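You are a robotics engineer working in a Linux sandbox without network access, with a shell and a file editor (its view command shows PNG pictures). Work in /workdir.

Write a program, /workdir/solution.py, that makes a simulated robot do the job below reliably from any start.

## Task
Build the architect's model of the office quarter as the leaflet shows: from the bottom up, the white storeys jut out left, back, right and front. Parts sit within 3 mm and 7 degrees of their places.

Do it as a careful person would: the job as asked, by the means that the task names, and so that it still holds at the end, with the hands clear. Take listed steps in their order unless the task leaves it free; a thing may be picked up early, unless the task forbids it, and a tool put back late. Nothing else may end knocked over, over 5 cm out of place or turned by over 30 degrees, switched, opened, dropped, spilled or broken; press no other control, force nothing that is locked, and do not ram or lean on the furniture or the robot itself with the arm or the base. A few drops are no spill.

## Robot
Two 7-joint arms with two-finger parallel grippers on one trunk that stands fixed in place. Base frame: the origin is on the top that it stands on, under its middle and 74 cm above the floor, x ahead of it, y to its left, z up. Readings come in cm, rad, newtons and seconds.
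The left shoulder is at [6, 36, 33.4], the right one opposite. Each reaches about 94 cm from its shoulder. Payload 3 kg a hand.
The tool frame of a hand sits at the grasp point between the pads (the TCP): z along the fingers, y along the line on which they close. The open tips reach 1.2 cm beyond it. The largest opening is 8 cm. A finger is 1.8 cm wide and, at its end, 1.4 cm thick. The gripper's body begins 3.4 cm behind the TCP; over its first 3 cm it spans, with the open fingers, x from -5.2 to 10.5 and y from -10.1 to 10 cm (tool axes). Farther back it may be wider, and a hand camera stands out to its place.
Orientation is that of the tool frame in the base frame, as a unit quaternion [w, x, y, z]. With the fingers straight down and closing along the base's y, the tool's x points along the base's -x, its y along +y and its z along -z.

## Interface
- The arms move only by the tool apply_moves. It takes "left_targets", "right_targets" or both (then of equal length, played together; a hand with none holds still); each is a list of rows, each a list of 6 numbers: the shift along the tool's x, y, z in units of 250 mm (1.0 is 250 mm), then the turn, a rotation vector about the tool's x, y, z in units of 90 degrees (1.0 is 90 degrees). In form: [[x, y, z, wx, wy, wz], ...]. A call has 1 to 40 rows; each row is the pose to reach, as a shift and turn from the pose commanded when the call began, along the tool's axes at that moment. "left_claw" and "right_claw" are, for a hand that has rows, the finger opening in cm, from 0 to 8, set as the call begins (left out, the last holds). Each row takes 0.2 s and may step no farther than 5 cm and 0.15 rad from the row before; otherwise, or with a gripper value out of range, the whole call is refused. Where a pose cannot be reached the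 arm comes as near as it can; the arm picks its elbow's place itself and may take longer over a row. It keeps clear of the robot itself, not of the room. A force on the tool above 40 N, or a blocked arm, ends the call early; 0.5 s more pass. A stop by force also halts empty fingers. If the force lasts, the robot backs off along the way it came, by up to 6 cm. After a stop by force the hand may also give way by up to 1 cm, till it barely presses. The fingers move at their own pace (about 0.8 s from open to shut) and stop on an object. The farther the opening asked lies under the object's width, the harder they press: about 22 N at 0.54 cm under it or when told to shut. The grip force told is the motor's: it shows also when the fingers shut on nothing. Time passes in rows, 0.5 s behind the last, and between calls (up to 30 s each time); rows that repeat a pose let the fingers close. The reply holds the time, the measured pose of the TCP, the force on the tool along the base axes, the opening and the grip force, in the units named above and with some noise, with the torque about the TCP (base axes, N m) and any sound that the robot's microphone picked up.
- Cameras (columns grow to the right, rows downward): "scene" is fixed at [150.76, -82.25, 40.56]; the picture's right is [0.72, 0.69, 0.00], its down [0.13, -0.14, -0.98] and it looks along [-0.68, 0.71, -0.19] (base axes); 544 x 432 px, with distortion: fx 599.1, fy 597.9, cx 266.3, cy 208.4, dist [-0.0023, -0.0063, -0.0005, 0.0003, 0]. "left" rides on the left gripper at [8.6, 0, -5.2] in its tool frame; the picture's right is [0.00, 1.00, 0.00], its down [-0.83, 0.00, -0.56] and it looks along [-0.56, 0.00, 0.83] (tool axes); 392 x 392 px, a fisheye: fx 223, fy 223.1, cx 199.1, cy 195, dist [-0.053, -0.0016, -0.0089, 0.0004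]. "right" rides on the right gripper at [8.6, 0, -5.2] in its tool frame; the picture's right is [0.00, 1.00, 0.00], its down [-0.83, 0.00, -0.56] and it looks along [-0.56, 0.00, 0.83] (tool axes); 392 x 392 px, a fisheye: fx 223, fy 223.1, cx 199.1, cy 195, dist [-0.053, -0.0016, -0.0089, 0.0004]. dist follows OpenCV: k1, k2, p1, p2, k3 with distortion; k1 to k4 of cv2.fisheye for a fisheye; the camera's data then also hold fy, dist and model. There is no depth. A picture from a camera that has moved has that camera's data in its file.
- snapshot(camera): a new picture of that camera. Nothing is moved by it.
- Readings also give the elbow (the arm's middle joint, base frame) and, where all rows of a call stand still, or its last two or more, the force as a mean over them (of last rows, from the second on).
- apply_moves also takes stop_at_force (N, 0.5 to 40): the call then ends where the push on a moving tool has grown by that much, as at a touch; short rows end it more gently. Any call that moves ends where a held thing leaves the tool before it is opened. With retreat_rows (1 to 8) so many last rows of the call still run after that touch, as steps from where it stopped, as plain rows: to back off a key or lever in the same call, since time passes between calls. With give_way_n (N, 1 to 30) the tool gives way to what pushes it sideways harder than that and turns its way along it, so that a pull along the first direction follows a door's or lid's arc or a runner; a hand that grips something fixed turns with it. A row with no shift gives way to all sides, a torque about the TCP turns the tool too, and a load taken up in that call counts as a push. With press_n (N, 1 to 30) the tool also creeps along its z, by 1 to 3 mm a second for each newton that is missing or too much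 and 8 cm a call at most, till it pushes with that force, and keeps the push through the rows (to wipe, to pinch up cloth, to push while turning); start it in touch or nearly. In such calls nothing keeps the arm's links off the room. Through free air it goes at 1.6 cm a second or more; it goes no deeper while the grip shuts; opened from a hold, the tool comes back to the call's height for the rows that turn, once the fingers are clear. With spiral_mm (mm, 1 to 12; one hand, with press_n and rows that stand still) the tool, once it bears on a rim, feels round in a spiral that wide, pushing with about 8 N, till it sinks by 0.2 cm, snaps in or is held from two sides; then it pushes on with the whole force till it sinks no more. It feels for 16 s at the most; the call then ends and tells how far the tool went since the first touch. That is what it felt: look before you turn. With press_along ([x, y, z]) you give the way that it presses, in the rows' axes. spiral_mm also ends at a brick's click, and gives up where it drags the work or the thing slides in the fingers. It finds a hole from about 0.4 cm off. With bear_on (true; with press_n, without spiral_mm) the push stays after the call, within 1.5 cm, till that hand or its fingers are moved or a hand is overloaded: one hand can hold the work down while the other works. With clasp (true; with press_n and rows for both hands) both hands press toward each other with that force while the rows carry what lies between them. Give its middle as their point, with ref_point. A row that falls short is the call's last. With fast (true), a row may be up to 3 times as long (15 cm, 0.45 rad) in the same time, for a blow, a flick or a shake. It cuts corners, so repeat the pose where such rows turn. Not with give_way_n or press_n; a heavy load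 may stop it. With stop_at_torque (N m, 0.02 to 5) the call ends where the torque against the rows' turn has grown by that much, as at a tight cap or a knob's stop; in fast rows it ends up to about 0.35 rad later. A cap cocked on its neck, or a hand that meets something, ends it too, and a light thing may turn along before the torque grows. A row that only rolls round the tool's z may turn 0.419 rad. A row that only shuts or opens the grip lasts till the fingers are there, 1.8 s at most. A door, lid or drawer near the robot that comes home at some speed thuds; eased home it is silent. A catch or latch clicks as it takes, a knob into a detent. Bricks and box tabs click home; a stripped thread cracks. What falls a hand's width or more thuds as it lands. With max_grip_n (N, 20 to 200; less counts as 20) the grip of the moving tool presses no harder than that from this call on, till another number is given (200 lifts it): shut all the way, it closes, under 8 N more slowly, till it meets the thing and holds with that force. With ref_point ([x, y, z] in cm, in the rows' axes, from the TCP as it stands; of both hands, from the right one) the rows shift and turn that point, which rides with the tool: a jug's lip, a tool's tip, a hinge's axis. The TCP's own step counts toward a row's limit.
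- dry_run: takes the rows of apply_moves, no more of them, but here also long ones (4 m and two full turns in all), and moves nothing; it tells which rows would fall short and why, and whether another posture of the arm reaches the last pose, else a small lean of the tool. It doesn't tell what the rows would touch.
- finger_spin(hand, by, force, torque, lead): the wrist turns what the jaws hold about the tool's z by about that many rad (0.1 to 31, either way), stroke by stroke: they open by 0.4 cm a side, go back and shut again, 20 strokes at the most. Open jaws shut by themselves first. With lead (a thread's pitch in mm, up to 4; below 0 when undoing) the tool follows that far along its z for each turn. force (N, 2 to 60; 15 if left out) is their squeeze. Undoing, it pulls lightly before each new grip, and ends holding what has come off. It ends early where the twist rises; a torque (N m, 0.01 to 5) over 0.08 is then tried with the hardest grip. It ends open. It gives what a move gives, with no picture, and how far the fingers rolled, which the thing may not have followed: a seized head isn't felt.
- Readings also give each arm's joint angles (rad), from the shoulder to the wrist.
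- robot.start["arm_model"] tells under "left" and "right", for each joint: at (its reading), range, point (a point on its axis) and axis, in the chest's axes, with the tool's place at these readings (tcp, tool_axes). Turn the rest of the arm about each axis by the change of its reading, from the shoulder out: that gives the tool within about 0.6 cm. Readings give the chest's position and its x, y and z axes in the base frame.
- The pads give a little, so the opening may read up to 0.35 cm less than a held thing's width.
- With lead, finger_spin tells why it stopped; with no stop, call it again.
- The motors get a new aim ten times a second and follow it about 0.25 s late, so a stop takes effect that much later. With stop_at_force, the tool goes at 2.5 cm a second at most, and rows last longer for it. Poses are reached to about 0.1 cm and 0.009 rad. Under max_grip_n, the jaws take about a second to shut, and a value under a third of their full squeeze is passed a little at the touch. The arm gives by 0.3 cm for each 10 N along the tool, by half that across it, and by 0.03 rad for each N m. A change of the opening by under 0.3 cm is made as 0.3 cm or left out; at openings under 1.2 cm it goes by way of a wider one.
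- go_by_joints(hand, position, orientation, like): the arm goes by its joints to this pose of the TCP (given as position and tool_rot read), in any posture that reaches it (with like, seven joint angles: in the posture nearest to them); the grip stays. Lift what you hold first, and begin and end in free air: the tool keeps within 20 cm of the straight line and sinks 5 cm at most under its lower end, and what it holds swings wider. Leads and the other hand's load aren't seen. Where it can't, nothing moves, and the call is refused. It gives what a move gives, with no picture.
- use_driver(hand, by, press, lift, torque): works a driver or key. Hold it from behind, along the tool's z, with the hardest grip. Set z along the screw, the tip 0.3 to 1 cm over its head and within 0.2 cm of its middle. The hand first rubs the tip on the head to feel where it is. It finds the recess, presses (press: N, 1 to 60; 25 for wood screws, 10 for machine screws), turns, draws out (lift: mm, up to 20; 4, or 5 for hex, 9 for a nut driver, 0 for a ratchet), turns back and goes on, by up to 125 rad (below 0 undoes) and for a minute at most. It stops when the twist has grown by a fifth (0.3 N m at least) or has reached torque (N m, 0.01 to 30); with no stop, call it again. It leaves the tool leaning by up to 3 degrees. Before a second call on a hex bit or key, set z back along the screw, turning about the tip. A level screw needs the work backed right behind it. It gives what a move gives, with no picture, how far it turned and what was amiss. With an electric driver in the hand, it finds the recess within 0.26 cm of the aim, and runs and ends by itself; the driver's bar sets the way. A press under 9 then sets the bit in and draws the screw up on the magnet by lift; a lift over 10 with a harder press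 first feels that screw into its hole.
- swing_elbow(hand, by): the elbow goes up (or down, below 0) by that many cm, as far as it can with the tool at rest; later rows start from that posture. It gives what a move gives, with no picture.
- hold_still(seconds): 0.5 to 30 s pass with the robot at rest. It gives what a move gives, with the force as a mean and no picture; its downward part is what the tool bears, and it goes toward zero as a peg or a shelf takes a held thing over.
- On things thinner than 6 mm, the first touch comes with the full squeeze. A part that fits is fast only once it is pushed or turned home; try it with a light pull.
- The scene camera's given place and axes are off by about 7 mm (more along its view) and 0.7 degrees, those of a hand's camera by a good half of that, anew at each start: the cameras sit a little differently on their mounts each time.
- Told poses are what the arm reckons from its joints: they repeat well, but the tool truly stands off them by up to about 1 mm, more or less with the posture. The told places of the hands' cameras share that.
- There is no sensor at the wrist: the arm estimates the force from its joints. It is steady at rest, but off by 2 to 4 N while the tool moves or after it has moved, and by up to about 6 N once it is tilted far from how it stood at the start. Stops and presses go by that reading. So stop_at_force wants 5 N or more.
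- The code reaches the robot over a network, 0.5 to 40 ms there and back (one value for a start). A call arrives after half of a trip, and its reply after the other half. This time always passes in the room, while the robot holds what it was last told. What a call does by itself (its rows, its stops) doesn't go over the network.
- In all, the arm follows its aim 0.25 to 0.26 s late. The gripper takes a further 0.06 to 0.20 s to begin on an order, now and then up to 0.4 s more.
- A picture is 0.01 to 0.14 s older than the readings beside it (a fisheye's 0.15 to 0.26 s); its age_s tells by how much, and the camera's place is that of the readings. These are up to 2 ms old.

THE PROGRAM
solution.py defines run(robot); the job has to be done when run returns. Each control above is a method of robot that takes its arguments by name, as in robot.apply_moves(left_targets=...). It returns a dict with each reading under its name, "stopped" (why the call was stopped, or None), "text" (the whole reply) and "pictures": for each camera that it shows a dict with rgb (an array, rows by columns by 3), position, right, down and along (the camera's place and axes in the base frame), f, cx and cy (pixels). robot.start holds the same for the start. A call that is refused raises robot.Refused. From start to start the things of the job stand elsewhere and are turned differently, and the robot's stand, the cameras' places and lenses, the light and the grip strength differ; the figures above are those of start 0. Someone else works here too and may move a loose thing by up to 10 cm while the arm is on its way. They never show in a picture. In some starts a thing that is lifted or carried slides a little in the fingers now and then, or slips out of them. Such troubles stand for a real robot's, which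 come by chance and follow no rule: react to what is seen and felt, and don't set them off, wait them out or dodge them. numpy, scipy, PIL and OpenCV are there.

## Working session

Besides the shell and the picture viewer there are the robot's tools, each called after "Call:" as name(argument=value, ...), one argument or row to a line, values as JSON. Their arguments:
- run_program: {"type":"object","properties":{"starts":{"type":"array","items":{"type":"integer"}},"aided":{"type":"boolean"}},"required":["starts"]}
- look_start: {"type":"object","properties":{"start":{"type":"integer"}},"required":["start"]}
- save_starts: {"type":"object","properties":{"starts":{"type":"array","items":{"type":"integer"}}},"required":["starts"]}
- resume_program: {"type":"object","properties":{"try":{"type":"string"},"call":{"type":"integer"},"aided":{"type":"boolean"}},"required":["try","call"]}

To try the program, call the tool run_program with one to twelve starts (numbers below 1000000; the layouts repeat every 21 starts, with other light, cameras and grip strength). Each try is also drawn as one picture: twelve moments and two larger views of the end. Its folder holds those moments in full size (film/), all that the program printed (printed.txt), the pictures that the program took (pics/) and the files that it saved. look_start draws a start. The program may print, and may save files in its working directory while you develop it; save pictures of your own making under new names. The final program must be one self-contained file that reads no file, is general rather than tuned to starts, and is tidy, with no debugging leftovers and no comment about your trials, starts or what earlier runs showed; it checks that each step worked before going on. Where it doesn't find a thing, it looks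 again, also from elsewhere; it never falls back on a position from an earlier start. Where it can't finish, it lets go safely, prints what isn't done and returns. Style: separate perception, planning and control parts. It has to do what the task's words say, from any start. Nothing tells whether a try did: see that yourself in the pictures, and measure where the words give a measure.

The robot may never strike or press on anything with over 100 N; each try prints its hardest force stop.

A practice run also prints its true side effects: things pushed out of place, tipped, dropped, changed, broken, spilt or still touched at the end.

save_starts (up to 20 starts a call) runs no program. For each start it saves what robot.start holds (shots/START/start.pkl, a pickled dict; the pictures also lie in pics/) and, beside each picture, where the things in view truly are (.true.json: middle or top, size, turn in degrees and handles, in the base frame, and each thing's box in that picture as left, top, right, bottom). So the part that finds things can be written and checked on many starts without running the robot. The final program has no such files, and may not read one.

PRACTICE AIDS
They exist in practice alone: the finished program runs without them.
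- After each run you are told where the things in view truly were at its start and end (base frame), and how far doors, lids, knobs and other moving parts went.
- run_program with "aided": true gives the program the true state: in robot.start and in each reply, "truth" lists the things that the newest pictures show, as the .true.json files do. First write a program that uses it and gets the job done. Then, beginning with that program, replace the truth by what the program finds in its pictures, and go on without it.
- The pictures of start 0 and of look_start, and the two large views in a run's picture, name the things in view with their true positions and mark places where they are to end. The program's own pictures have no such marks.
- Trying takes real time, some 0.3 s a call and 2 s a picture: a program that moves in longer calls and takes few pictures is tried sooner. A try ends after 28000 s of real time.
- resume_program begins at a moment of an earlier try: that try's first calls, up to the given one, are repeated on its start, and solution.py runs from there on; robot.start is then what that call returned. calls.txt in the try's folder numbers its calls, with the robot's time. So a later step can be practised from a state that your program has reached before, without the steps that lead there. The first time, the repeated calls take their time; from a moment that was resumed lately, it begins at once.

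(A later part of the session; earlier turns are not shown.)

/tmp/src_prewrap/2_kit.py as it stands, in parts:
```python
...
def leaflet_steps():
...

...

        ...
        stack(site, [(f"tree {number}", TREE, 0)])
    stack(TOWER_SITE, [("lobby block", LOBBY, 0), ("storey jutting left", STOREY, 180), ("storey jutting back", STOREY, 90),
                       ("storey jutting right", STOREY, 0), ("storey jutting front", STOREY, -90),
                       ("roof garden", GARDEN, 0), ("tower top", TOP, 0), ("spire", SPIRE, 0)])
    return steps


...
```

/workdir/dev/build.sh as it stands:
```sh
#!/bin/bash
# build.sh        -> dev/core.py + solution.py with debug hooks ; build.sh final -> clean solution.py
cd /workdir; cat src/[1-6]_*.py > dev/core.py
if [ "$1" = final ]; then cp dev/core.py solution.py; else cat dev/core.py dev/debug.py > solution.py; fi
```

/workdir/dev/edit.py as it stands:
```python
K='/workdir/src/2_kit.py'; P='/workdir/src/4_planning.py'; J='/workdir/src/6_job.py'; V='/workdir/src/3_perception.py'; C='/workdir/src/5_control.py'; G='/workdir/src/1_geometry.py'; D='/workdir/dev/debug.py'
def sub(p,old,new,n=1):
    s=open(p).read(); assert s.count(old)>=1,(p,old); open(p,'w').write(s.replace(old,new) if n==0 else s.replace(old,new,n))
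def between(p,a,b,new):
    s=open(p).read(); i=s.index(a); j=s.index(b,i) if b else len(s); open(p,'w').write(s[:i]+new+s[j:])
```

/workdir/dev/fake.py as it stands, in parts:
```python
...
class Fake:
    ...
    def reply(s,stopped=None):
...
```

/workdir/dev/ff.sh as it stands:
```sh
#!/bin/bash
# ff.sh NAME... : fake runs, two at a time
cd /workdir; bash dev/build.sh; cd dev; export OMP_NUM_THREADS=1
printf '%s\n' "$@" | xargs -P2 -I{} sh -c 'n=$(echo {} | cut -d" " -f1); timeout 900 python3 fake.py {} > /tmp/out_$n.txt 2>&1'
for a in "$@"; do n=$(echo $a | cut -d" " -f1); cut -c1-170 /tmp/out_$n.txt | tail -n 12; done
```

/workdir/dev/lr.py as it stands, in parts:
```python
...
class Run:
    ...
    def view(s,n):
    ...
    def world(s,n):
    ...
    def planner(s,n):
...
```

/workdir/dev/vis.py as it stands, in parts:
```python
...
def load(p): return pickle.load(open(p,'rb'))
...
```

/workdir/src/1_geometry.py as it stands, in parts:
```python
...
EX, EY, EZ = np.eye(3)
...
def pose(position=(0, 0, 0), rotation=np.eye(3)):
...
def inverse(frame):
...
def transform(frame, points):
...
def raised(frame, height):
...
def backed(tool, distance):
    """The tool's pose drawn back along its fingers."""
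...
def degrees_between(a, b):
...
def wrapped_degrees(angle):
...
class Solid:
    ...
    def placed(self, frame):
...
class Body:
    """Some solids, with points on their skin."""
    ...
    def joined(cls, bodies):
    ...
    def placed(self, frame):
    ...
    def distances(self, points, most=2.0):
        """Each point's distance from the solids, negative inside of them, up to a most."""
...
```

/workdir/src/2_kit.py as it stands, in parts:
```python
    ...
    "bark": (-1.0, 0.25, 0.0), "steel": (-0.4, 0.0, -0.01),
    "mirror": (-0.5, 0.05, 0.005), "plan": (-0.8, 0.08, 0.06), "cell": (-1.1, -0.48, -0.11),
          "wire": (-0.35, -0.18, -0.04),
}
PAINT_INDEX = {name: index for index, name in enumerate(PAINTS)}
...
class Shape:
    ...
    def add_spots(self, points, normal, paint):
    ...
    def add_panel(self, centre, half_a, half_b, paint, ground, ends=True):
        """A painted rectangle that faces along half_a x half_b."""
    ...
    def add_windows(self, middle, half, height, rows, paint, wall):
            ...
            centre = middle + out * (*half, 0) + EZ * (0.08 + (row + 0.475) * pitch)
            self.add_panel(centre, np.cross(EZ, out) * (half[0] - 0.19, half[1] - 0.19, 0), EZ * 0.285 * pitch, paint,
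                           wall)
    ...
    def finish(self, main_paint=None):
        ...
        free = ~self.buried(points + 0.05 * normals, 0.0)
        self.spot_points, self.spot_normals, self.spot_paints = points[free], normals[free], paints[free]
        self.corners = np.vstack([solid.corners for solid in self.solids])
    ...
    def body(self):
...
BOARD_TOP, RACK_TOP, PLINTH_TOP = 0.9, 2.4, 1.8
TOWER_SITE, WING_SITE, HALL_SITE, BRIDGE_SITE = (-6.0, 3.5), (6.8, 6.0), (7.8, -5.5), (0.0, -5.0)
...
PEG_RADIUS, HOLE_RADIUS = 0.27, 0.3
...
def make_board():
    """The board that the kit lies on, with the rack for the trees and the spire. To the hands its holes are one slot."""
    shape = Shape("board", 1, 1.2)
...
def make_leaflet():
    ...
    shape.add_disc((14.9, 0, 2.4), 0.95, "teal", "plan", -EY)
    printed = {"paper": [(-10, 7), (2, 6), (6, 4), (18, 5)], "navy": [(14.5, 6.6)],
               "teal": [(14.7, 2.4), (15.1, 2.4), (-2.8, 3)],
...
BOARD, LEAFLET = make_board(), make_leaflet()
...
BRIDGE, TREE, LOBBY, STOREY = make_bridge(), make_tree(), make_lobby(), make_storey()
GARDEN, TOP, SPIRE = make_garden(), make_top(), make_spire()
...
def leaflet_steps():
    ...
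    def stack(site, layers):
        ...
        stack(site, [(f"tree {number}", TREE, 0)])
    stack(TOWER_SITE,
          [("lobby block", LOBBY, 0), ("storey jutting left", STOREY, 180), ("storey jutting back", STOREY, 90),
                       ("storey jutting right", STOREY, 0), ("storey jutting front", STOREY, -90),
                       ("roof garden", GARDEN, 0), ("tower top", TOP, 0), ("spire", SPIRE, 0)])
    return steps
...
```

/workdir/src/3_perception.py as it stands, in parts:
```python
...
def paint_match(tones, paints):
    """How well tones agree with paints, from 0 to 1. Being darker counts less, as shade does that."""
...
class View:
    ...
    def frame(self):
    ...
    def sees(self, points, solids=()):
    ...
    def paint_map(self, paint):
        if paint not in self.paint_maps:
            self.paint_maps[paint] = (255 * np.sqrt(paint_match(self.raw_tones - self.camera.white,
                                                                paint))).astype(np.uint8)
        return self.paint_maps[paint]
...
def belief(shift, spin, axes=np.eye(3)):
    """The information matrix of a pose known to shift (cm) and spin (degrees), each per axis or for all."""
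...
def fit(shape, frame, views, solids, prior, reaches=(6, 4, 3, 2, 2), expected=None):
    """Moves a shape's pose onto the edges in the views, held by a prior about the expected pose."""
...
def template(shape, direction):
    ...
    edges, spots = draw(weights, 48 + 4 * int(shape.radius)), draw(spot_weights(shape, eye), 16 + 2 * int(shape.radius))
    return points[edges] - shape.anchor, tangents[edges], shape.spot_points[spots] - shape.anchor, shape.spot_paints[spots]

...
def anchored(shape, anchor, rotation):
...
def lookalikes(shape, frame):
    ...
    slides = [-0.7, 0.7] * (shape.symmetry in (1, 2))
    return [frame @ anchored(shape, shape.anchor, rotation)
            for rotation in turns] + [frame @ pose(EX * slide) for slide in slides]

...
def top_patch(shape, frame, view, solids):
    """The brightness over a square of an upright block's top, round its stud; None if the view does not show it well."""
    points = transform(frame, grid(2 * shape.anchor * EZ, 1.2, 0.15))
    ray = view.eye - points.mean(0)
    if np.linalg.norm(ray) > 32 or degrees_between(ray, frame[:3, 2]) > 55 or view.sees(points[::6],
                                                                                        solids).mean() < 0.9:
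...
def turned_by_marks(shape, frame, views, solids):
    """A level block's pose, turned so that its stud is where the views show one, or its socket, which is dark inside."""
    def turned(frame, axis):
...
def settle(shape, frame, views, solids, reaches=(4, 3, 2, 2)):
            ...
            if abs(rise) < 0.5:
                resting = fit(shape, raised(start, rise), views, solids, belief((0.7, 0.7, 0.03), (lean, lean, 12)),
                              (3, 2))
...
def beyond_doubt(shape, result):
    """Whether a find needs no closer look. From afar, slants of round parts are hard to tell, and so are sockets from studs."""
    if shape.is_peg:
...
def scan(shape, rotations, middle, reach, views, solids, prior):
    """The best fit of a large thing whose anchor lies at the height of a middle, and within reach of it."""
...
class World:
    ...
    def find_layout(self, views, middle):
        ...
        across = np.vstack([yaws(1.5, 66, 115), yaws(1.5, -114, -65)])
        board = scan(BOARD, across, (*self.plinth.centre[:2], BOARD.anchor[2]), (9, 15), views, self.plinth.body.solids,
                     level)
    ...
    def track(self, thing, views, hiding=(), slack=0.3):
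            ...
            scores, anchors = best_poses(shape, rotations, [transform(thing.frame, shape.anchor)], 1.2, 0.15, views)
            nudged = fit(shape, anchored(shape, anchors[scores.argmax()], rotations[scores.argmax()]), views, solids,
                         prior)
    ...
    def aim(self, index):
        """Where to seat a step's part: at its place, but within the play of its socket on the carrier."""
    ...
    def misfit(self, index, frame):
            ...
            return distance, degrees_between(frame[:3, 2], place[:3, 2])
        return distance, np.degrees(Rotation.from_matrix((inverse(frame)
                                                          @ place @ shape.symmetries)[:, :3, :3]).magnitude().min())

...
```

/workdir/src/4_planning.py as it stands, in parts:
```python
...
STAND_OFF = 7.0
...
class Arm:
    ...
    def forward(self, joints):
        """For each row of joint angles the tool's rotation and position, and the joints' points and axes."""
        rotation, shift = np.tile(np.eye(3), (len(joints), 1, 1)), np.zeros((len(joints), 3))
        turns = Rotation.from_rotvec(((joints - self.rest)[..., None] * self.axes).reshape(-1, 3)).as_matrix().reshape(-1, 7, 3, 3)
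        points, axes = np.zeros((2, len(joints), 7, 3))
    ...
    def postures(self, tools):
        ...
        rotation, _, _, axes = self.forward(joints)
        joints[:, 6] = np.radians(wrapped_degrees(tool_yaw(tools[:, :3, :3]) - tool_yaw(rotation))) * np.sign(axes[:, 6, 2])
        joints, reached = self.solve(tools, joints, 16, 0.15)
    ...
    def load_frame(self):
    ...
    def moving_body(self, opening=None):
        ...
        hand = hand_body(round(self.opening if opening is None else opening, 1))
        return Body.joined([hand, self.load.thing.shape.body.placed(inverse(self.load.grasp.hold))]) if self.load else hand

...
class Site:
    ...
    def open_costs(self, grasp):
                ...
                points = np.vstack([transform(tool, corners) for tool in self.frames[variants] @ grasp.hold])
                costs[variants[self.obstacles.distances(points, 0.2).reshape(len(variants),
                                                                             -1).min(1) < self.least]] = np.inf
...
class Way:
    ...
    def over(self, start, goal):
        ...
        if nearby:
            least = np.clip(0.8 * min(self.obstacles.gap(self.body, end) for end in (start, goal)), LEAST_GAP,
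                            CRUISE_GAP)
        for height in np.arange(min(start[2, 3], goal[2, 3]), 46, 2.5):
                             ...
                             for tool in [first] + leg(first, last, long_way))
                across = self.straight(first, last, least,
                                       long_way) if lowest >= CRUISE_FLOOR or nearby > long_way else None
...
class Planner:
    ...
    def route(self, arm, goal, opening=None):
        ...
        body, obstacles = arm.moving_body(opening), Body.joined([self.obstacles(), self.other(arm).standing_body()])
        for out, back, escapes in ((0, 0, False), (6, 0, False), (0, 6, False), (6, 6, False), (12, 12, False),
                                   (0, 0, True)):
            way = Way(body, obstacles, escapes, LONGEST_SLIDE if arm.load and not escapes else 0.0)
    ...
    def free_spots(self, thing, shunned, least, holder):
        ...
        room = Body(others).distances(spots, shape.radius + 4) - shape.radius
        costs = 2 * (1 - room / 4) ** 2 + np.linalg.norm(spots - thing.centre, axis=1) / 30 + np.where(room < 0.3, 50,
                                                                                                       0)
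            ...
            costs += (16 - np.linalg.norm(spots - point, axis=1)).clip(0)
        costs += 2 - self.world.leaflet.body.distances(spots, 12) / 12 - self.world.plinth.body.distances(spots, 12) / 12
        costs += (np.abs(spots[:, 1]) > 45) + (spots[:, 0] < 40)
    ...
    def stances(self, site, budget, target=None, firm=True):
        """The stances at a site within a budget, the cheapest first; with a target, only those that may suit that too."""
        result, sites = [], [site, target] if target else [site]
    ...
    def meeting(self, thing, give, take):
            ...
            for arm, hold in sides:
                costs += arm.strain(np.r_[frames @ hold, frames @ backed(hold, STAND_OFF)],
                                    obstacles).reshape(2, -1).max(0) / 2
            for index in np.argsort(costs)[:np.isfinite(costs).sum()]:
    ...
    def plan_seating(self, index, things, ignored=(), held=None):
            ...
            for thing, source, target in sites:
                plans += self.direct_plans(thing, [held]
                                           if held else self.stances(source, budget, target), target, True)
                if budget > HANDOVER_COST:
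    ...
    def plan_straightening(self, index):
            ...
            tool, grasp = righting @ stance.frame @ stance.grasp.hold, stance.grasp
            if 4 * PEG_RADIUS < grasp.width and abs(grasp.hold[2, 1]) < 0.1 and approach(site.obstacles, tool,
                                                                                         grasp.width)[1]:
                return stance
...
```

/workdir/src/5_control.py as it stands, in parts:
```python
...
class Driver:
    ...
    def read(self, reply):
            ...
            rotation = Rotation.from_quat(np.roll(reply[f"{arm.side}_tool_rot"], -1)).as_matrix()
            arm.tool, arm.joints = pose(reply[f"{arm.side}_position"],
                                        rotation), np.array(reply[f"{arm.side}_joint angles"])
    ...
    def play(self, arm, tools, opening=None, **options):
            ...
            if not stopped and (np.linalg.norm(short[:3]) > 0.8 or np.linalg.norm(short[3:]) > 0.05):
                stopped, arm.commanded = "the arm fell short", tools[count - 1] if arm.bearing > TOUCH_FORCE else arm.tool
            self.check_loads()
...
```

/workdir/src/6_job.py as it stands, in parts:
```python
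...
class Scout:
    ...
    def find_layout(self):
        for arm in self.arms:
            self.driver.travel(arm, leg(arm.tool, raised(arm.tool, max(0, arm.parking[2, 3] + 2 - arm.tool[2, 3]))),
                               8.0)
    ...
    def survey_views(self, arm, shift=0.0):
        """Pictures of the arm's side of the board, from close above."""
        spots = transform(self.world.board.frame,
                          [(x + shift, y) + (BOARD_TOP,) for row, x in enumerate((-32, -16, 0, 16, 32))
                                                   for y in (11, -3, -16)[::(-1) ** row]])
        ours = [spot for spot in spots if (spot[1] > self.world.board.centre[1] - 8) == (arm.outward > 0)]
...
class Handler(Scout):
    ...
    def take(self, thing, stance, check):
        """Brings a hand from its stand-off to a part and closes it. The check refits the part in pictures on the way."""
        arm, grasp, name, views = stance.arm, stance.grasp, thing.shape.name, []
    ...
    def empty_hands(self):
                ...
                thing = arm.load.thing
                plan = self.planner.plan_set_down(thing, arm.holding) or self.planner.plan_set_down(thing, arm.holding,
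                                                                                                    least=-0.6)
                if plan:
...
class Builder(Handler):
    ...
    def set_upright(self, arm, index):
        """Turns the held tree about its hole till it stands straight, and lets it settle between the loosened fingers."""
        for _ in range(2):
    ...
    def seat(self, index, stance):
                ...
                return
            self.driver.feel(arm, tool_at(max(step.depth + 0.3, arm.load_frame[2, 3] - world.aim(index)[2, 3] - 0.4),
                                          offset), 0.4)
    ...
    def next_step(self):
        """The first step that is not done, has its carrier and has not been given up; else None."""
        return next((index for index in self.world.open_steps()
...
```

```bash
cd /workdir/dev; cat > /tmp/e.py <<'EOF'
from edit import *
import re
def rx(p, start, end, new):
    """replace from the line start containing `start` through the line containing `end`"""
    s=open(p).read(); assert s.count(start)==1,(start,s.count(start)); i=s.index(start); i=s.rfind('\n',0,i)+1; j=s.index(end,i); j=s.index('\n',j)+1
    open(p,'w').write(s[:i]+new+s[j:])
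rx(K,'"mirror": (-0.5','"wire"','''    "mirror": (-0.5, 0.05, 0.005), "plan": (-0.8, 0.08, 0.06),
    "cell": (-1.1, -0.48, -0.11), "wire": (-0.35, -0.18, -0.04),
''')
rx(K,'self.add_panel(centre, np.cross(EZ, out)','wall)','''            half_width = np.cross(EZ, out) * (half[0] - 0.19, half[1] - 0.19, 0)
            self.add_panel(centre, half_width, EZ * 0.285 * pitch, paint, wall)
''')
rx(K,'    stack(TOWER_SITE,','("spire", SPIRE','''    stack(TOWER_SITE, [("lobby block", LOBBY, 0),
                       ("storey jutting left", STOREY, 180), ("storey jutting back", STOREY, 90),
                       ("storey jutting right", STOREY, 0), ("storey jutting front", STOREY, -90),
                       ("roof garden", GARDEN, 0), ("tower top", TOP, 0), ("spire", SPIRE, 0)])
''')
rx(K,'printed = {','"slate"','''    printed = {"paper": [(-10, 7), (2, 6), (6, 4), (18, 5)], "teal": [(14.7, 2.4), (15.1, 2.4), (-2.8, 3)],
               "lawn": [(9.2, 2.3), (13.6, 4.6), (15.7, 4.6), (-6.6, 3.6)], "navy": [(14.5, 6.6)],
               "green": [(8.5, 3.1), (8.5, 1.7), (10, 1.7)], "yellow": [(9.9, 5.7)], "slate": [(-1.8, 4.9)]}
''')
sub(K,'"""The board that the kit lies on, with the rack for the trees and the spire. To the hands its holes are one slot."""','"""The board that the kit lies on, with the rack for the pegs. To the hands its holes are one slot."""')
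rx(V,'self.paint_maps[paint] = (255','astype(np.uint8)','''            match = paint_match(self.raw_tones - self.camera.white, paint)
            self.paint_maps[paint] = (255 * np.sqrt(match)).astype(np.uint8)
''')
rx(V,'return points[edges] - shape.anchor','spot_paints','''    return (points[edges] - shape.anchor, tangents[edges],
            shape.spot_points[spots] - shape.anchor, shape.spot_paints[spots])
''')
rx(V,'return [frame @ anchored(shape, shape.anchor, rotation)','for slide in slides','''    return ([frame @ anchored(shape, shape.anchor, rotation) for rotation in turns]
            + [frame @ pose(EX * slide) for slide in slides])
''')
rx(V,'if np.linalg.norm(ray) > 32 or','< 0.9:','''    is_close = np.linalg.norm(ray) <= 32 and degrees_between(ray, frame[:3, 2]) <= 55
    if not is_close or view.sees(points[::6], solids).mean() < 0.9:
''')
sub(V,"""The brightness over a square of an upright block's top, round its stud; None if the view does not show it well.""","""The brightness of an upright block's top, in a square round its stud; None if that is not seen well.""")
sub(V,"""A level block's pose, turned so that its stud is where the views show one, or its socket, which is dark inside.""","""A level block's pose, turned so that its stud or its dark socket is where the views show one.""")
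sub(V,"""Whether a find needs no closer look. From afar, slants of round parts are hard to tell, and so are sockets from studs.""","""Whether a find needs no closer look. From afar, round parts' slants and blocks' sockets are hard to tell.""")
rx(V,'resting = fit(shape, raised(start, rise)','(3, 2))','''                prior = belief((0.7, 0.7, 0.03), (lean, lean, 12))
                resting = fit(shape, raised(start, rise), views, solids, prior, (3, 2))
''')
rx(V,'board = scan(BOARD','level)','''        under = (*self.plinth.centre[:2], BOARD.anchor[2])
        board = scan(BOARD, across, under, (9, 15), views, self.plinth.body.solids, level)
''')
rx(V,'nudged = fit(shape, anchored','prior)','''            start = anchored(shape, anchors[scores.argmax()], rotations[scores.argmax()])
            nudged = fit(shape, start, views, solids, prior)
''')
rx(V,'return distance, np.degrees(Rotation','magnitude()','''        turns = Rotation.from_matrix((inverse(frame) @ place @ shape.symmetries)[:, :3, :3])
        return distance, np.degrees(turns.magnitude().min())
''')
rx(P,'turns = Rotation.from_rotvec(((joints','(-1, 7, 3, 3)','''        spins = ((joints - self.rest)[..., None] * self.axes).reshape(-1, 3)
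        turns = Rotation.from_rotvec(spins).as_matrix().reshape(-1, 7, 3, 3)
''')
rx(P,'joints[:, 6] = np.radians(wrapped_degrees(tool_yaw(tools','np.sign','''        spin = wrapped_degrees(tool_yaw(tools[:, :3, :3]) - tool_yaw(rotation))
        joints[:, 6] = np.radians(spin) * np.sign(axes[:, 6, 2])
''')
rx(P,'return Body.joined([hand, self.load.thing','else hand','''        if self.load is None:
            return hand
        return Body.joined([hand, self.load.thing.shape.body.placed(inverse(self.load.grasp.hold))])
''')
rx(P,'costs[variants[self.obstacles.distances','np.inf','''                gaps = self.obstacles.distances(points, 0.2).reshape(len(variants), -1).min(1)
                costs[variants[gaps < self.least]] = np.inf
''')
rx(P,'least = np.clip(0.8 * min(','   CRUISE_GAP)','''            narrowest = min(self.obstacles.gap(self.body, end) for end in (start, goal))
            least = np.clip(0.8 * narrowest, LEAST_GAP, CRUISE_GAP)
''')
rx(P,'across = self.straight(first, last, least,','else None','''                high_enough = lowest >= CRUISE_FLOOR or (nearby and not long_way)
                across = self.straight(first, last, least, long_way) if high_enough else None
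''')
rx(P,'for out, back, escapes in','(0, 0, True))','''        manners = (0, 0, False), (6, 0, False), (0, 6, False), (6, 6, False), (12, 12, False), (0, 0, True)
        for out, back, escapes in manners:
''')
rx(P,'costs = 2 * (1 - room / 4)','   0)','''        costs = 2 * (1 - room / 4) ** 2 + np.linalg.norm(spots - thing.centre, axis=1) / 30 + 50 * (room < 0.3)
''')
rx(P,'costs += 2 - self.world.leaflet','plinth','''        costs += sum(1 - large.body.distances(spots, 12) / 12 for large in (self.world.leaflet, self.world.plinth))
''')
sub(P,"The stances at a site within a budget, the cheapest first; with a target, only those that may suit that too.","The stances at a site within a budget, cheapest first; with a target, those that may suit that too.")
rx(P,'costs += arm.strain(np.r_[frames @ hold','max(0) / 2','''                tools = np.r_[frames @ hold, frames @ backed(hold, STAND_OFF)]
                costs += arm.strain(tools, obstacles).reshape(2, -1).max(0) / 2
''')
rx(P,'plans += self.direct_plans(thing, [held]','target, True)','''                picks = [held] if held else self.stances(source, budget, target)
                plans += self.direct_plans(thing, picks, target, True)
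''')
rx(P,'if 4 * PEG_RADIUS < grasp.width','grasp.width)[1]:','''            by_crown = 4 * PEG_RADIUS < grasp.width and abs(grasp.hold[2, 1]) < 0.1
            if by_crown and approach(site.obstacles, tool, grasp.width)[1]:
''')
rx(C,'arm.tool, arm.joints = pose(','joint angles','''            arm.tool = pose(reply[f"{arm.side}_position"], rotation)
            arm.joints = np.array(reply[f"{arm.side}_joint angles"])
''')
rx(C,'stopped, arm.commanded = "the arm fell short"','else arm.tool','''                stopped = "the arm fell short"
                arm.commanded = tools[count - 1] if arm.bearing > TOUCH_FORCE else arm.tool
''')
rx(J,'self.driver.travel(arm, leg(arm.tool, raised(arm.tool, max(0','8.0)','''            rise = max(0, arm.parking[2, 3] + 2 - arm.tool[2, 3])
            self.driver.travel(arm, leg(arm.tool, raised(arm.tool, rise)), 8.0)
''')
rx(J,'spots = transform(self.world.board.frame,','for y in (11','''        rows = enumerate((-32, -16, 0, 16, 32))
        spots = [(x + shift, y, BOARD_TOP) for row, x in rows for y in (11, -3, -16)[::(-1) ** row]]
        spots = transform(self.world.board.frame, spots)
''')
rx(J,'plan = self.planner.plan_set_down(thing, arm.holding) or','least=-0.6)','''                plan = (self.planner.plan_set_down(thing, arm.holding)
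                        or self.planner.plan_set_down(thing, arm.holding, least=-0.6))
''')
rx(J,'self.driver.feel(arm, tool_at(max(step.depth + 0.3','0.4)\n            height','''            above = max(step.depth + 0.3, arm.load_frame[2, 3] - world.aim(index)[2, 3] - 0.4)
            self.driver.feel(arm, tool_at(above, offset), 0.4)
''')
sub(J,"Brings a hand from its stand-off to a part and closes it. The check refits the part in pictures on the way.","Brings a hand from its stand-off to a part and closes it. The check refits the part on the way.")
sub(J,"Turns the held tree about its hole till it stands straight, and lets it settle between the loosened fingers.","Turns the held tree about its hole till it stands straight, and lets it settle between loose fingers.")
EOF
PYTHONPATH=. python3 /tmp/e.py; awk 'length($0)>120 {print FILENAME":"FNR": "$0}' ../src/*; grep -n "above = max(step" -B3 -A6 ../src/6_job.py; grep -n '"grey")$' -B3 ../src/2_kit.py | tail -8;  grep -n "^def leg" -A14 ../src/4_planning.py
```

```text
462-            opening = next(filter(None, openings), None)
463-            if opening is None:
464-                return
465:            above = max(step.depth + 0.3, arm.load_frame[2, 3] - world.aim(index)[2, 3] - 0.4)
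466-            self.driver.feel(arm, tool_at(above, offset), 0.4)
467-            height = self.lower(arm, index, tool_at(-0.3, offset), attempt in spirals)
468-            if height < 0.25 and self.is_home(arm, index):
469-                self.leave_seated(arm, index, opening)
470-                return
471-            on_rim = step.shape.is_peg and abs(height - step.depth) < 0.05
325-    for side in (-1, 1):
326:        shape.add_panel((2.6 * side, BRIDGE_SITE[1], PLINTH_TOP), EX * 0.65, EY * 1.05, "hole", "grey")
327:    shape.add_disc((*HALL_SITE, PLINTH_TOP), 2.6, "sand", "grey")
--
329-        shape.add_disc((*site, PLINTH_TOP), HOLE_RADIUS, "hole", "lawn")
330-    shape.add_spots([(x, y, PLINTH_TOP) for x, y in [(-10.5, 8), (-6, 8), (-2, 8), (-10.5, 3), (-2, 3), (-10.5, -0.5),
331-                                                     (-2.5, -1), (-2.5, -8), (3, -8), (3.5, -2.5), (11, -8.5)]], EZ,
332:                    "grey")
224:def leg(start, end, long_way=False, stride=ROW_SHIFT):
225-    """Tool poses from start to end; the tool turns about the vertical the short way round, or the long."""
226-    swings = swing_vectors(np.array([start[:3, :3], end[:3, :3]]))
227-    yaw = tool_yaw(start[:3, :3])
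228-    spin = wrapped_degrees(tool_yaw(end[:3, :3]) - yaw)
229-    spin -= 360 * np.sign(spin) * long_way
230-    shift = end[:3, 3] - start[:3, 3]
231-    rows = max(np.linalg.norm(shift) / stride,
232-               (np.radians(abs(spin)) + np.linalg.norm(swings[1] - swings[0])) / ROW_TURN)
233-    return [pose(start[:3, 3] + share * shift,
234-                 Rotation.from_rotvec(swings[0] + share * (swings[1] - swings[0])).as_matrix()
235-                 @ turn(EZ, yaw + share * spin) @ POINTING_DOWN) for share in eased(rows) if rows > 0.003]
236-
237-
238-@lru_cache(maxsize=None)
```

```bash
cd /workdir/dev; cat > /tmp/e.py <<'EOF'
from edit import *
between(K,"    shape.add_spots([(x, y, PLINTH_TOP) for x, y in [(-10.5, 8)","    for site, half in [(TOWER_SITE",'''    bare = [(-10.5, 8), (-6, 8), (-2, 8), (-10.5, 3), (-2, 3), (-10.5, -0.5),
            (-2.5, -1), (-2.5, -8), (3, -8), (3.5, -2.5), (11, -8.5)]
    shape.add_spots([(x, y, PLINTH_TOP) for x, y in bare], EZ, "grey")
''')
EOF
PYTHONPATH=. python3 /tmp/e.py; sed -n 326,338p ../src/2_kit.py; time bash ff.sh "008_start7 slip=[2,11]" "009_start1 move=[1,7] slip=[3,9]"; ls ../runs | grep -c .; ls -d ../runs/00[89]_*
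```

```text
        shape.add_panel((2.6 * side, BRIDGE_SITE[1], PLINTH_TOP), EX * 0.65, EY * 1.05, "hole", "grey")
    shape.add_disc((*HALL_SITE, PLINTH_TOP), 2.6, "sand", "grey")
    for site in TREE_SITES:
        shape.add_disc((*site, PLINTH_TOP), HOLE_RADIUS, "hole", "lawn")
    bare = [(-10.5, 8), (-6, 8), (-2, 8), (-10.5, 3), (-2, 3), (-10.5, -0.5),
            (-2.5, -1), (-2.5, -8), (3, -8), (3.5, -2.5), (11, -8.5)]
    shape.add_spots([(x, y, PLINTH_TOP) for x, y in bare], EZ, "grey")
    for site, half in [(TOWER_SITE, STUD), (WING_SITE, LONG_STUD), (HALL_SITE, 0.75)]:
        shape.add_stud((*site, PLINTH_TOP), half, "plot", 0.2)
    return shape.finish()


def make_board():
FAKE t167 slips wing floor
FAKE t167 DROP wing floor 0.8
upper wing floor: the wing floor slipped out of the fingers.
FAKE t488 slips tree
FAKE t488 DROP tree 0.8
tree 3: the tree slipped out of the fingers.
The model is built.
206 s, 532 calls, 147 pictures
008_start7 seated 18 sim time 925
upper wing floor: the wing floor is not where it was.
FAKE t227 slips solar roof
FAKE t227 DROP solar roof 0.9
solar roof: the solar roof slipped out of the fingers.
FAKE t358 moves tree [-2.75 -4.35  0.89]
tree 1: the tree is not where it was.
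FAKE t431 slips tree
FAKE t431 DROP tree 0.9
tree 2: the tree slipped out of the fingers.
The model is built.
209 s, 527 calls, 151 pictures
009_start1 seated 18 sim time 927
91
../runs/008_start0
../runs/008_start10
../runs/008_start15
../runs/008_start16
../runs/008_start7
../runs/008_start8
../runs/009_start0
../runs/009_start1
../runs/009_start10
real	3m29.825s
user	6m49.646s
sys	0m1.882s
```

```bash
cd /workdir; bash dev/build.sh final; cp solution.py /tmp/solution_v20.py; python3 -c "import ast;ast.parse(open('solution.py').read())"; tail -n 14 solution.py; grep -n -i "debug\|truth\|pickle\|open(" solution.py; ls runs/019_start84/pics | tail -n 5; ls runs/019_start84/pics | sed 's/.*\.//' | sort | uniq -c; ls runs/019_start84/pics | grep -c true; cat dev/fin.py; df -h /workdir | tail -1
```

```text
        self.recover(Trouble("the job ends"))
        for arm in self.arms:
            self.park(arm)


def run(robot):
    builder = Builder(robot)
    for phase in (builder.build, builder.finish):
        try:
            phase()
        except Trouble as trouble:
            print(f"Stopped: {trouble}.")
    undone = [STEPS[index].name for index in builder.world.undone()]
    print("Not done: " + ", ".join(undone) + "." if undone else "The model is built.")
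572_left.png
574_left.json
574_left.png
577_right.json
577_right.png
    152 json
    152 png
0
from lr import *
import sys
np.set_printoptions(precision=2,suppress=True,linewidth=200)
def final_truth(r):
    for p in r.P[::-1]:
        if p['truth'] and any('plinth' in t['name'] for t in p['truth']): yield p
for d in sorted(glob.glob('/workdir/runs/'+sys.argv[1]+'*'),key=lambda s:int(s.split('start')[1])):
    r=Run(d); W=r.world(len(r.P)-1); out=[]
    for i in (6,7,8,9,17):
        hist=[]
        for p in final_truth(r):
            if i not in p['world']['seated']: break
            pl=[t for t in p['truth'] if 'plinth' in t['name']][0]
            k=round(wrapped_degrees(heading(W.plinth.frame[:3,0])-pl['yaw'])/90)*90
            F=pose((*pl['centre'][:2],0.9),turn(EZ,pl['yaw']+k))
            c=transform(F@STEPS[i].place,STEPS[i].shape.centre)
            for t in p['truth']:
                if STEPS[i].shape.name in t['name'] and np.linalg.norm(c-t['centre'])<1: hist.append((np.array(t['centre'])-c,t['tilt']))
            if hist: break
        est=W.misfit(i,W.seated[i].frame) if i in W.seated else None
        out.append('%d %s est %s'%(i,hist and '%s t%s'%hist[0] or '',est and np.array(est)))
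    print(d.split('start')[1],' | '.join(out))
/dev/vda        252G   11G   71G  13% /
```

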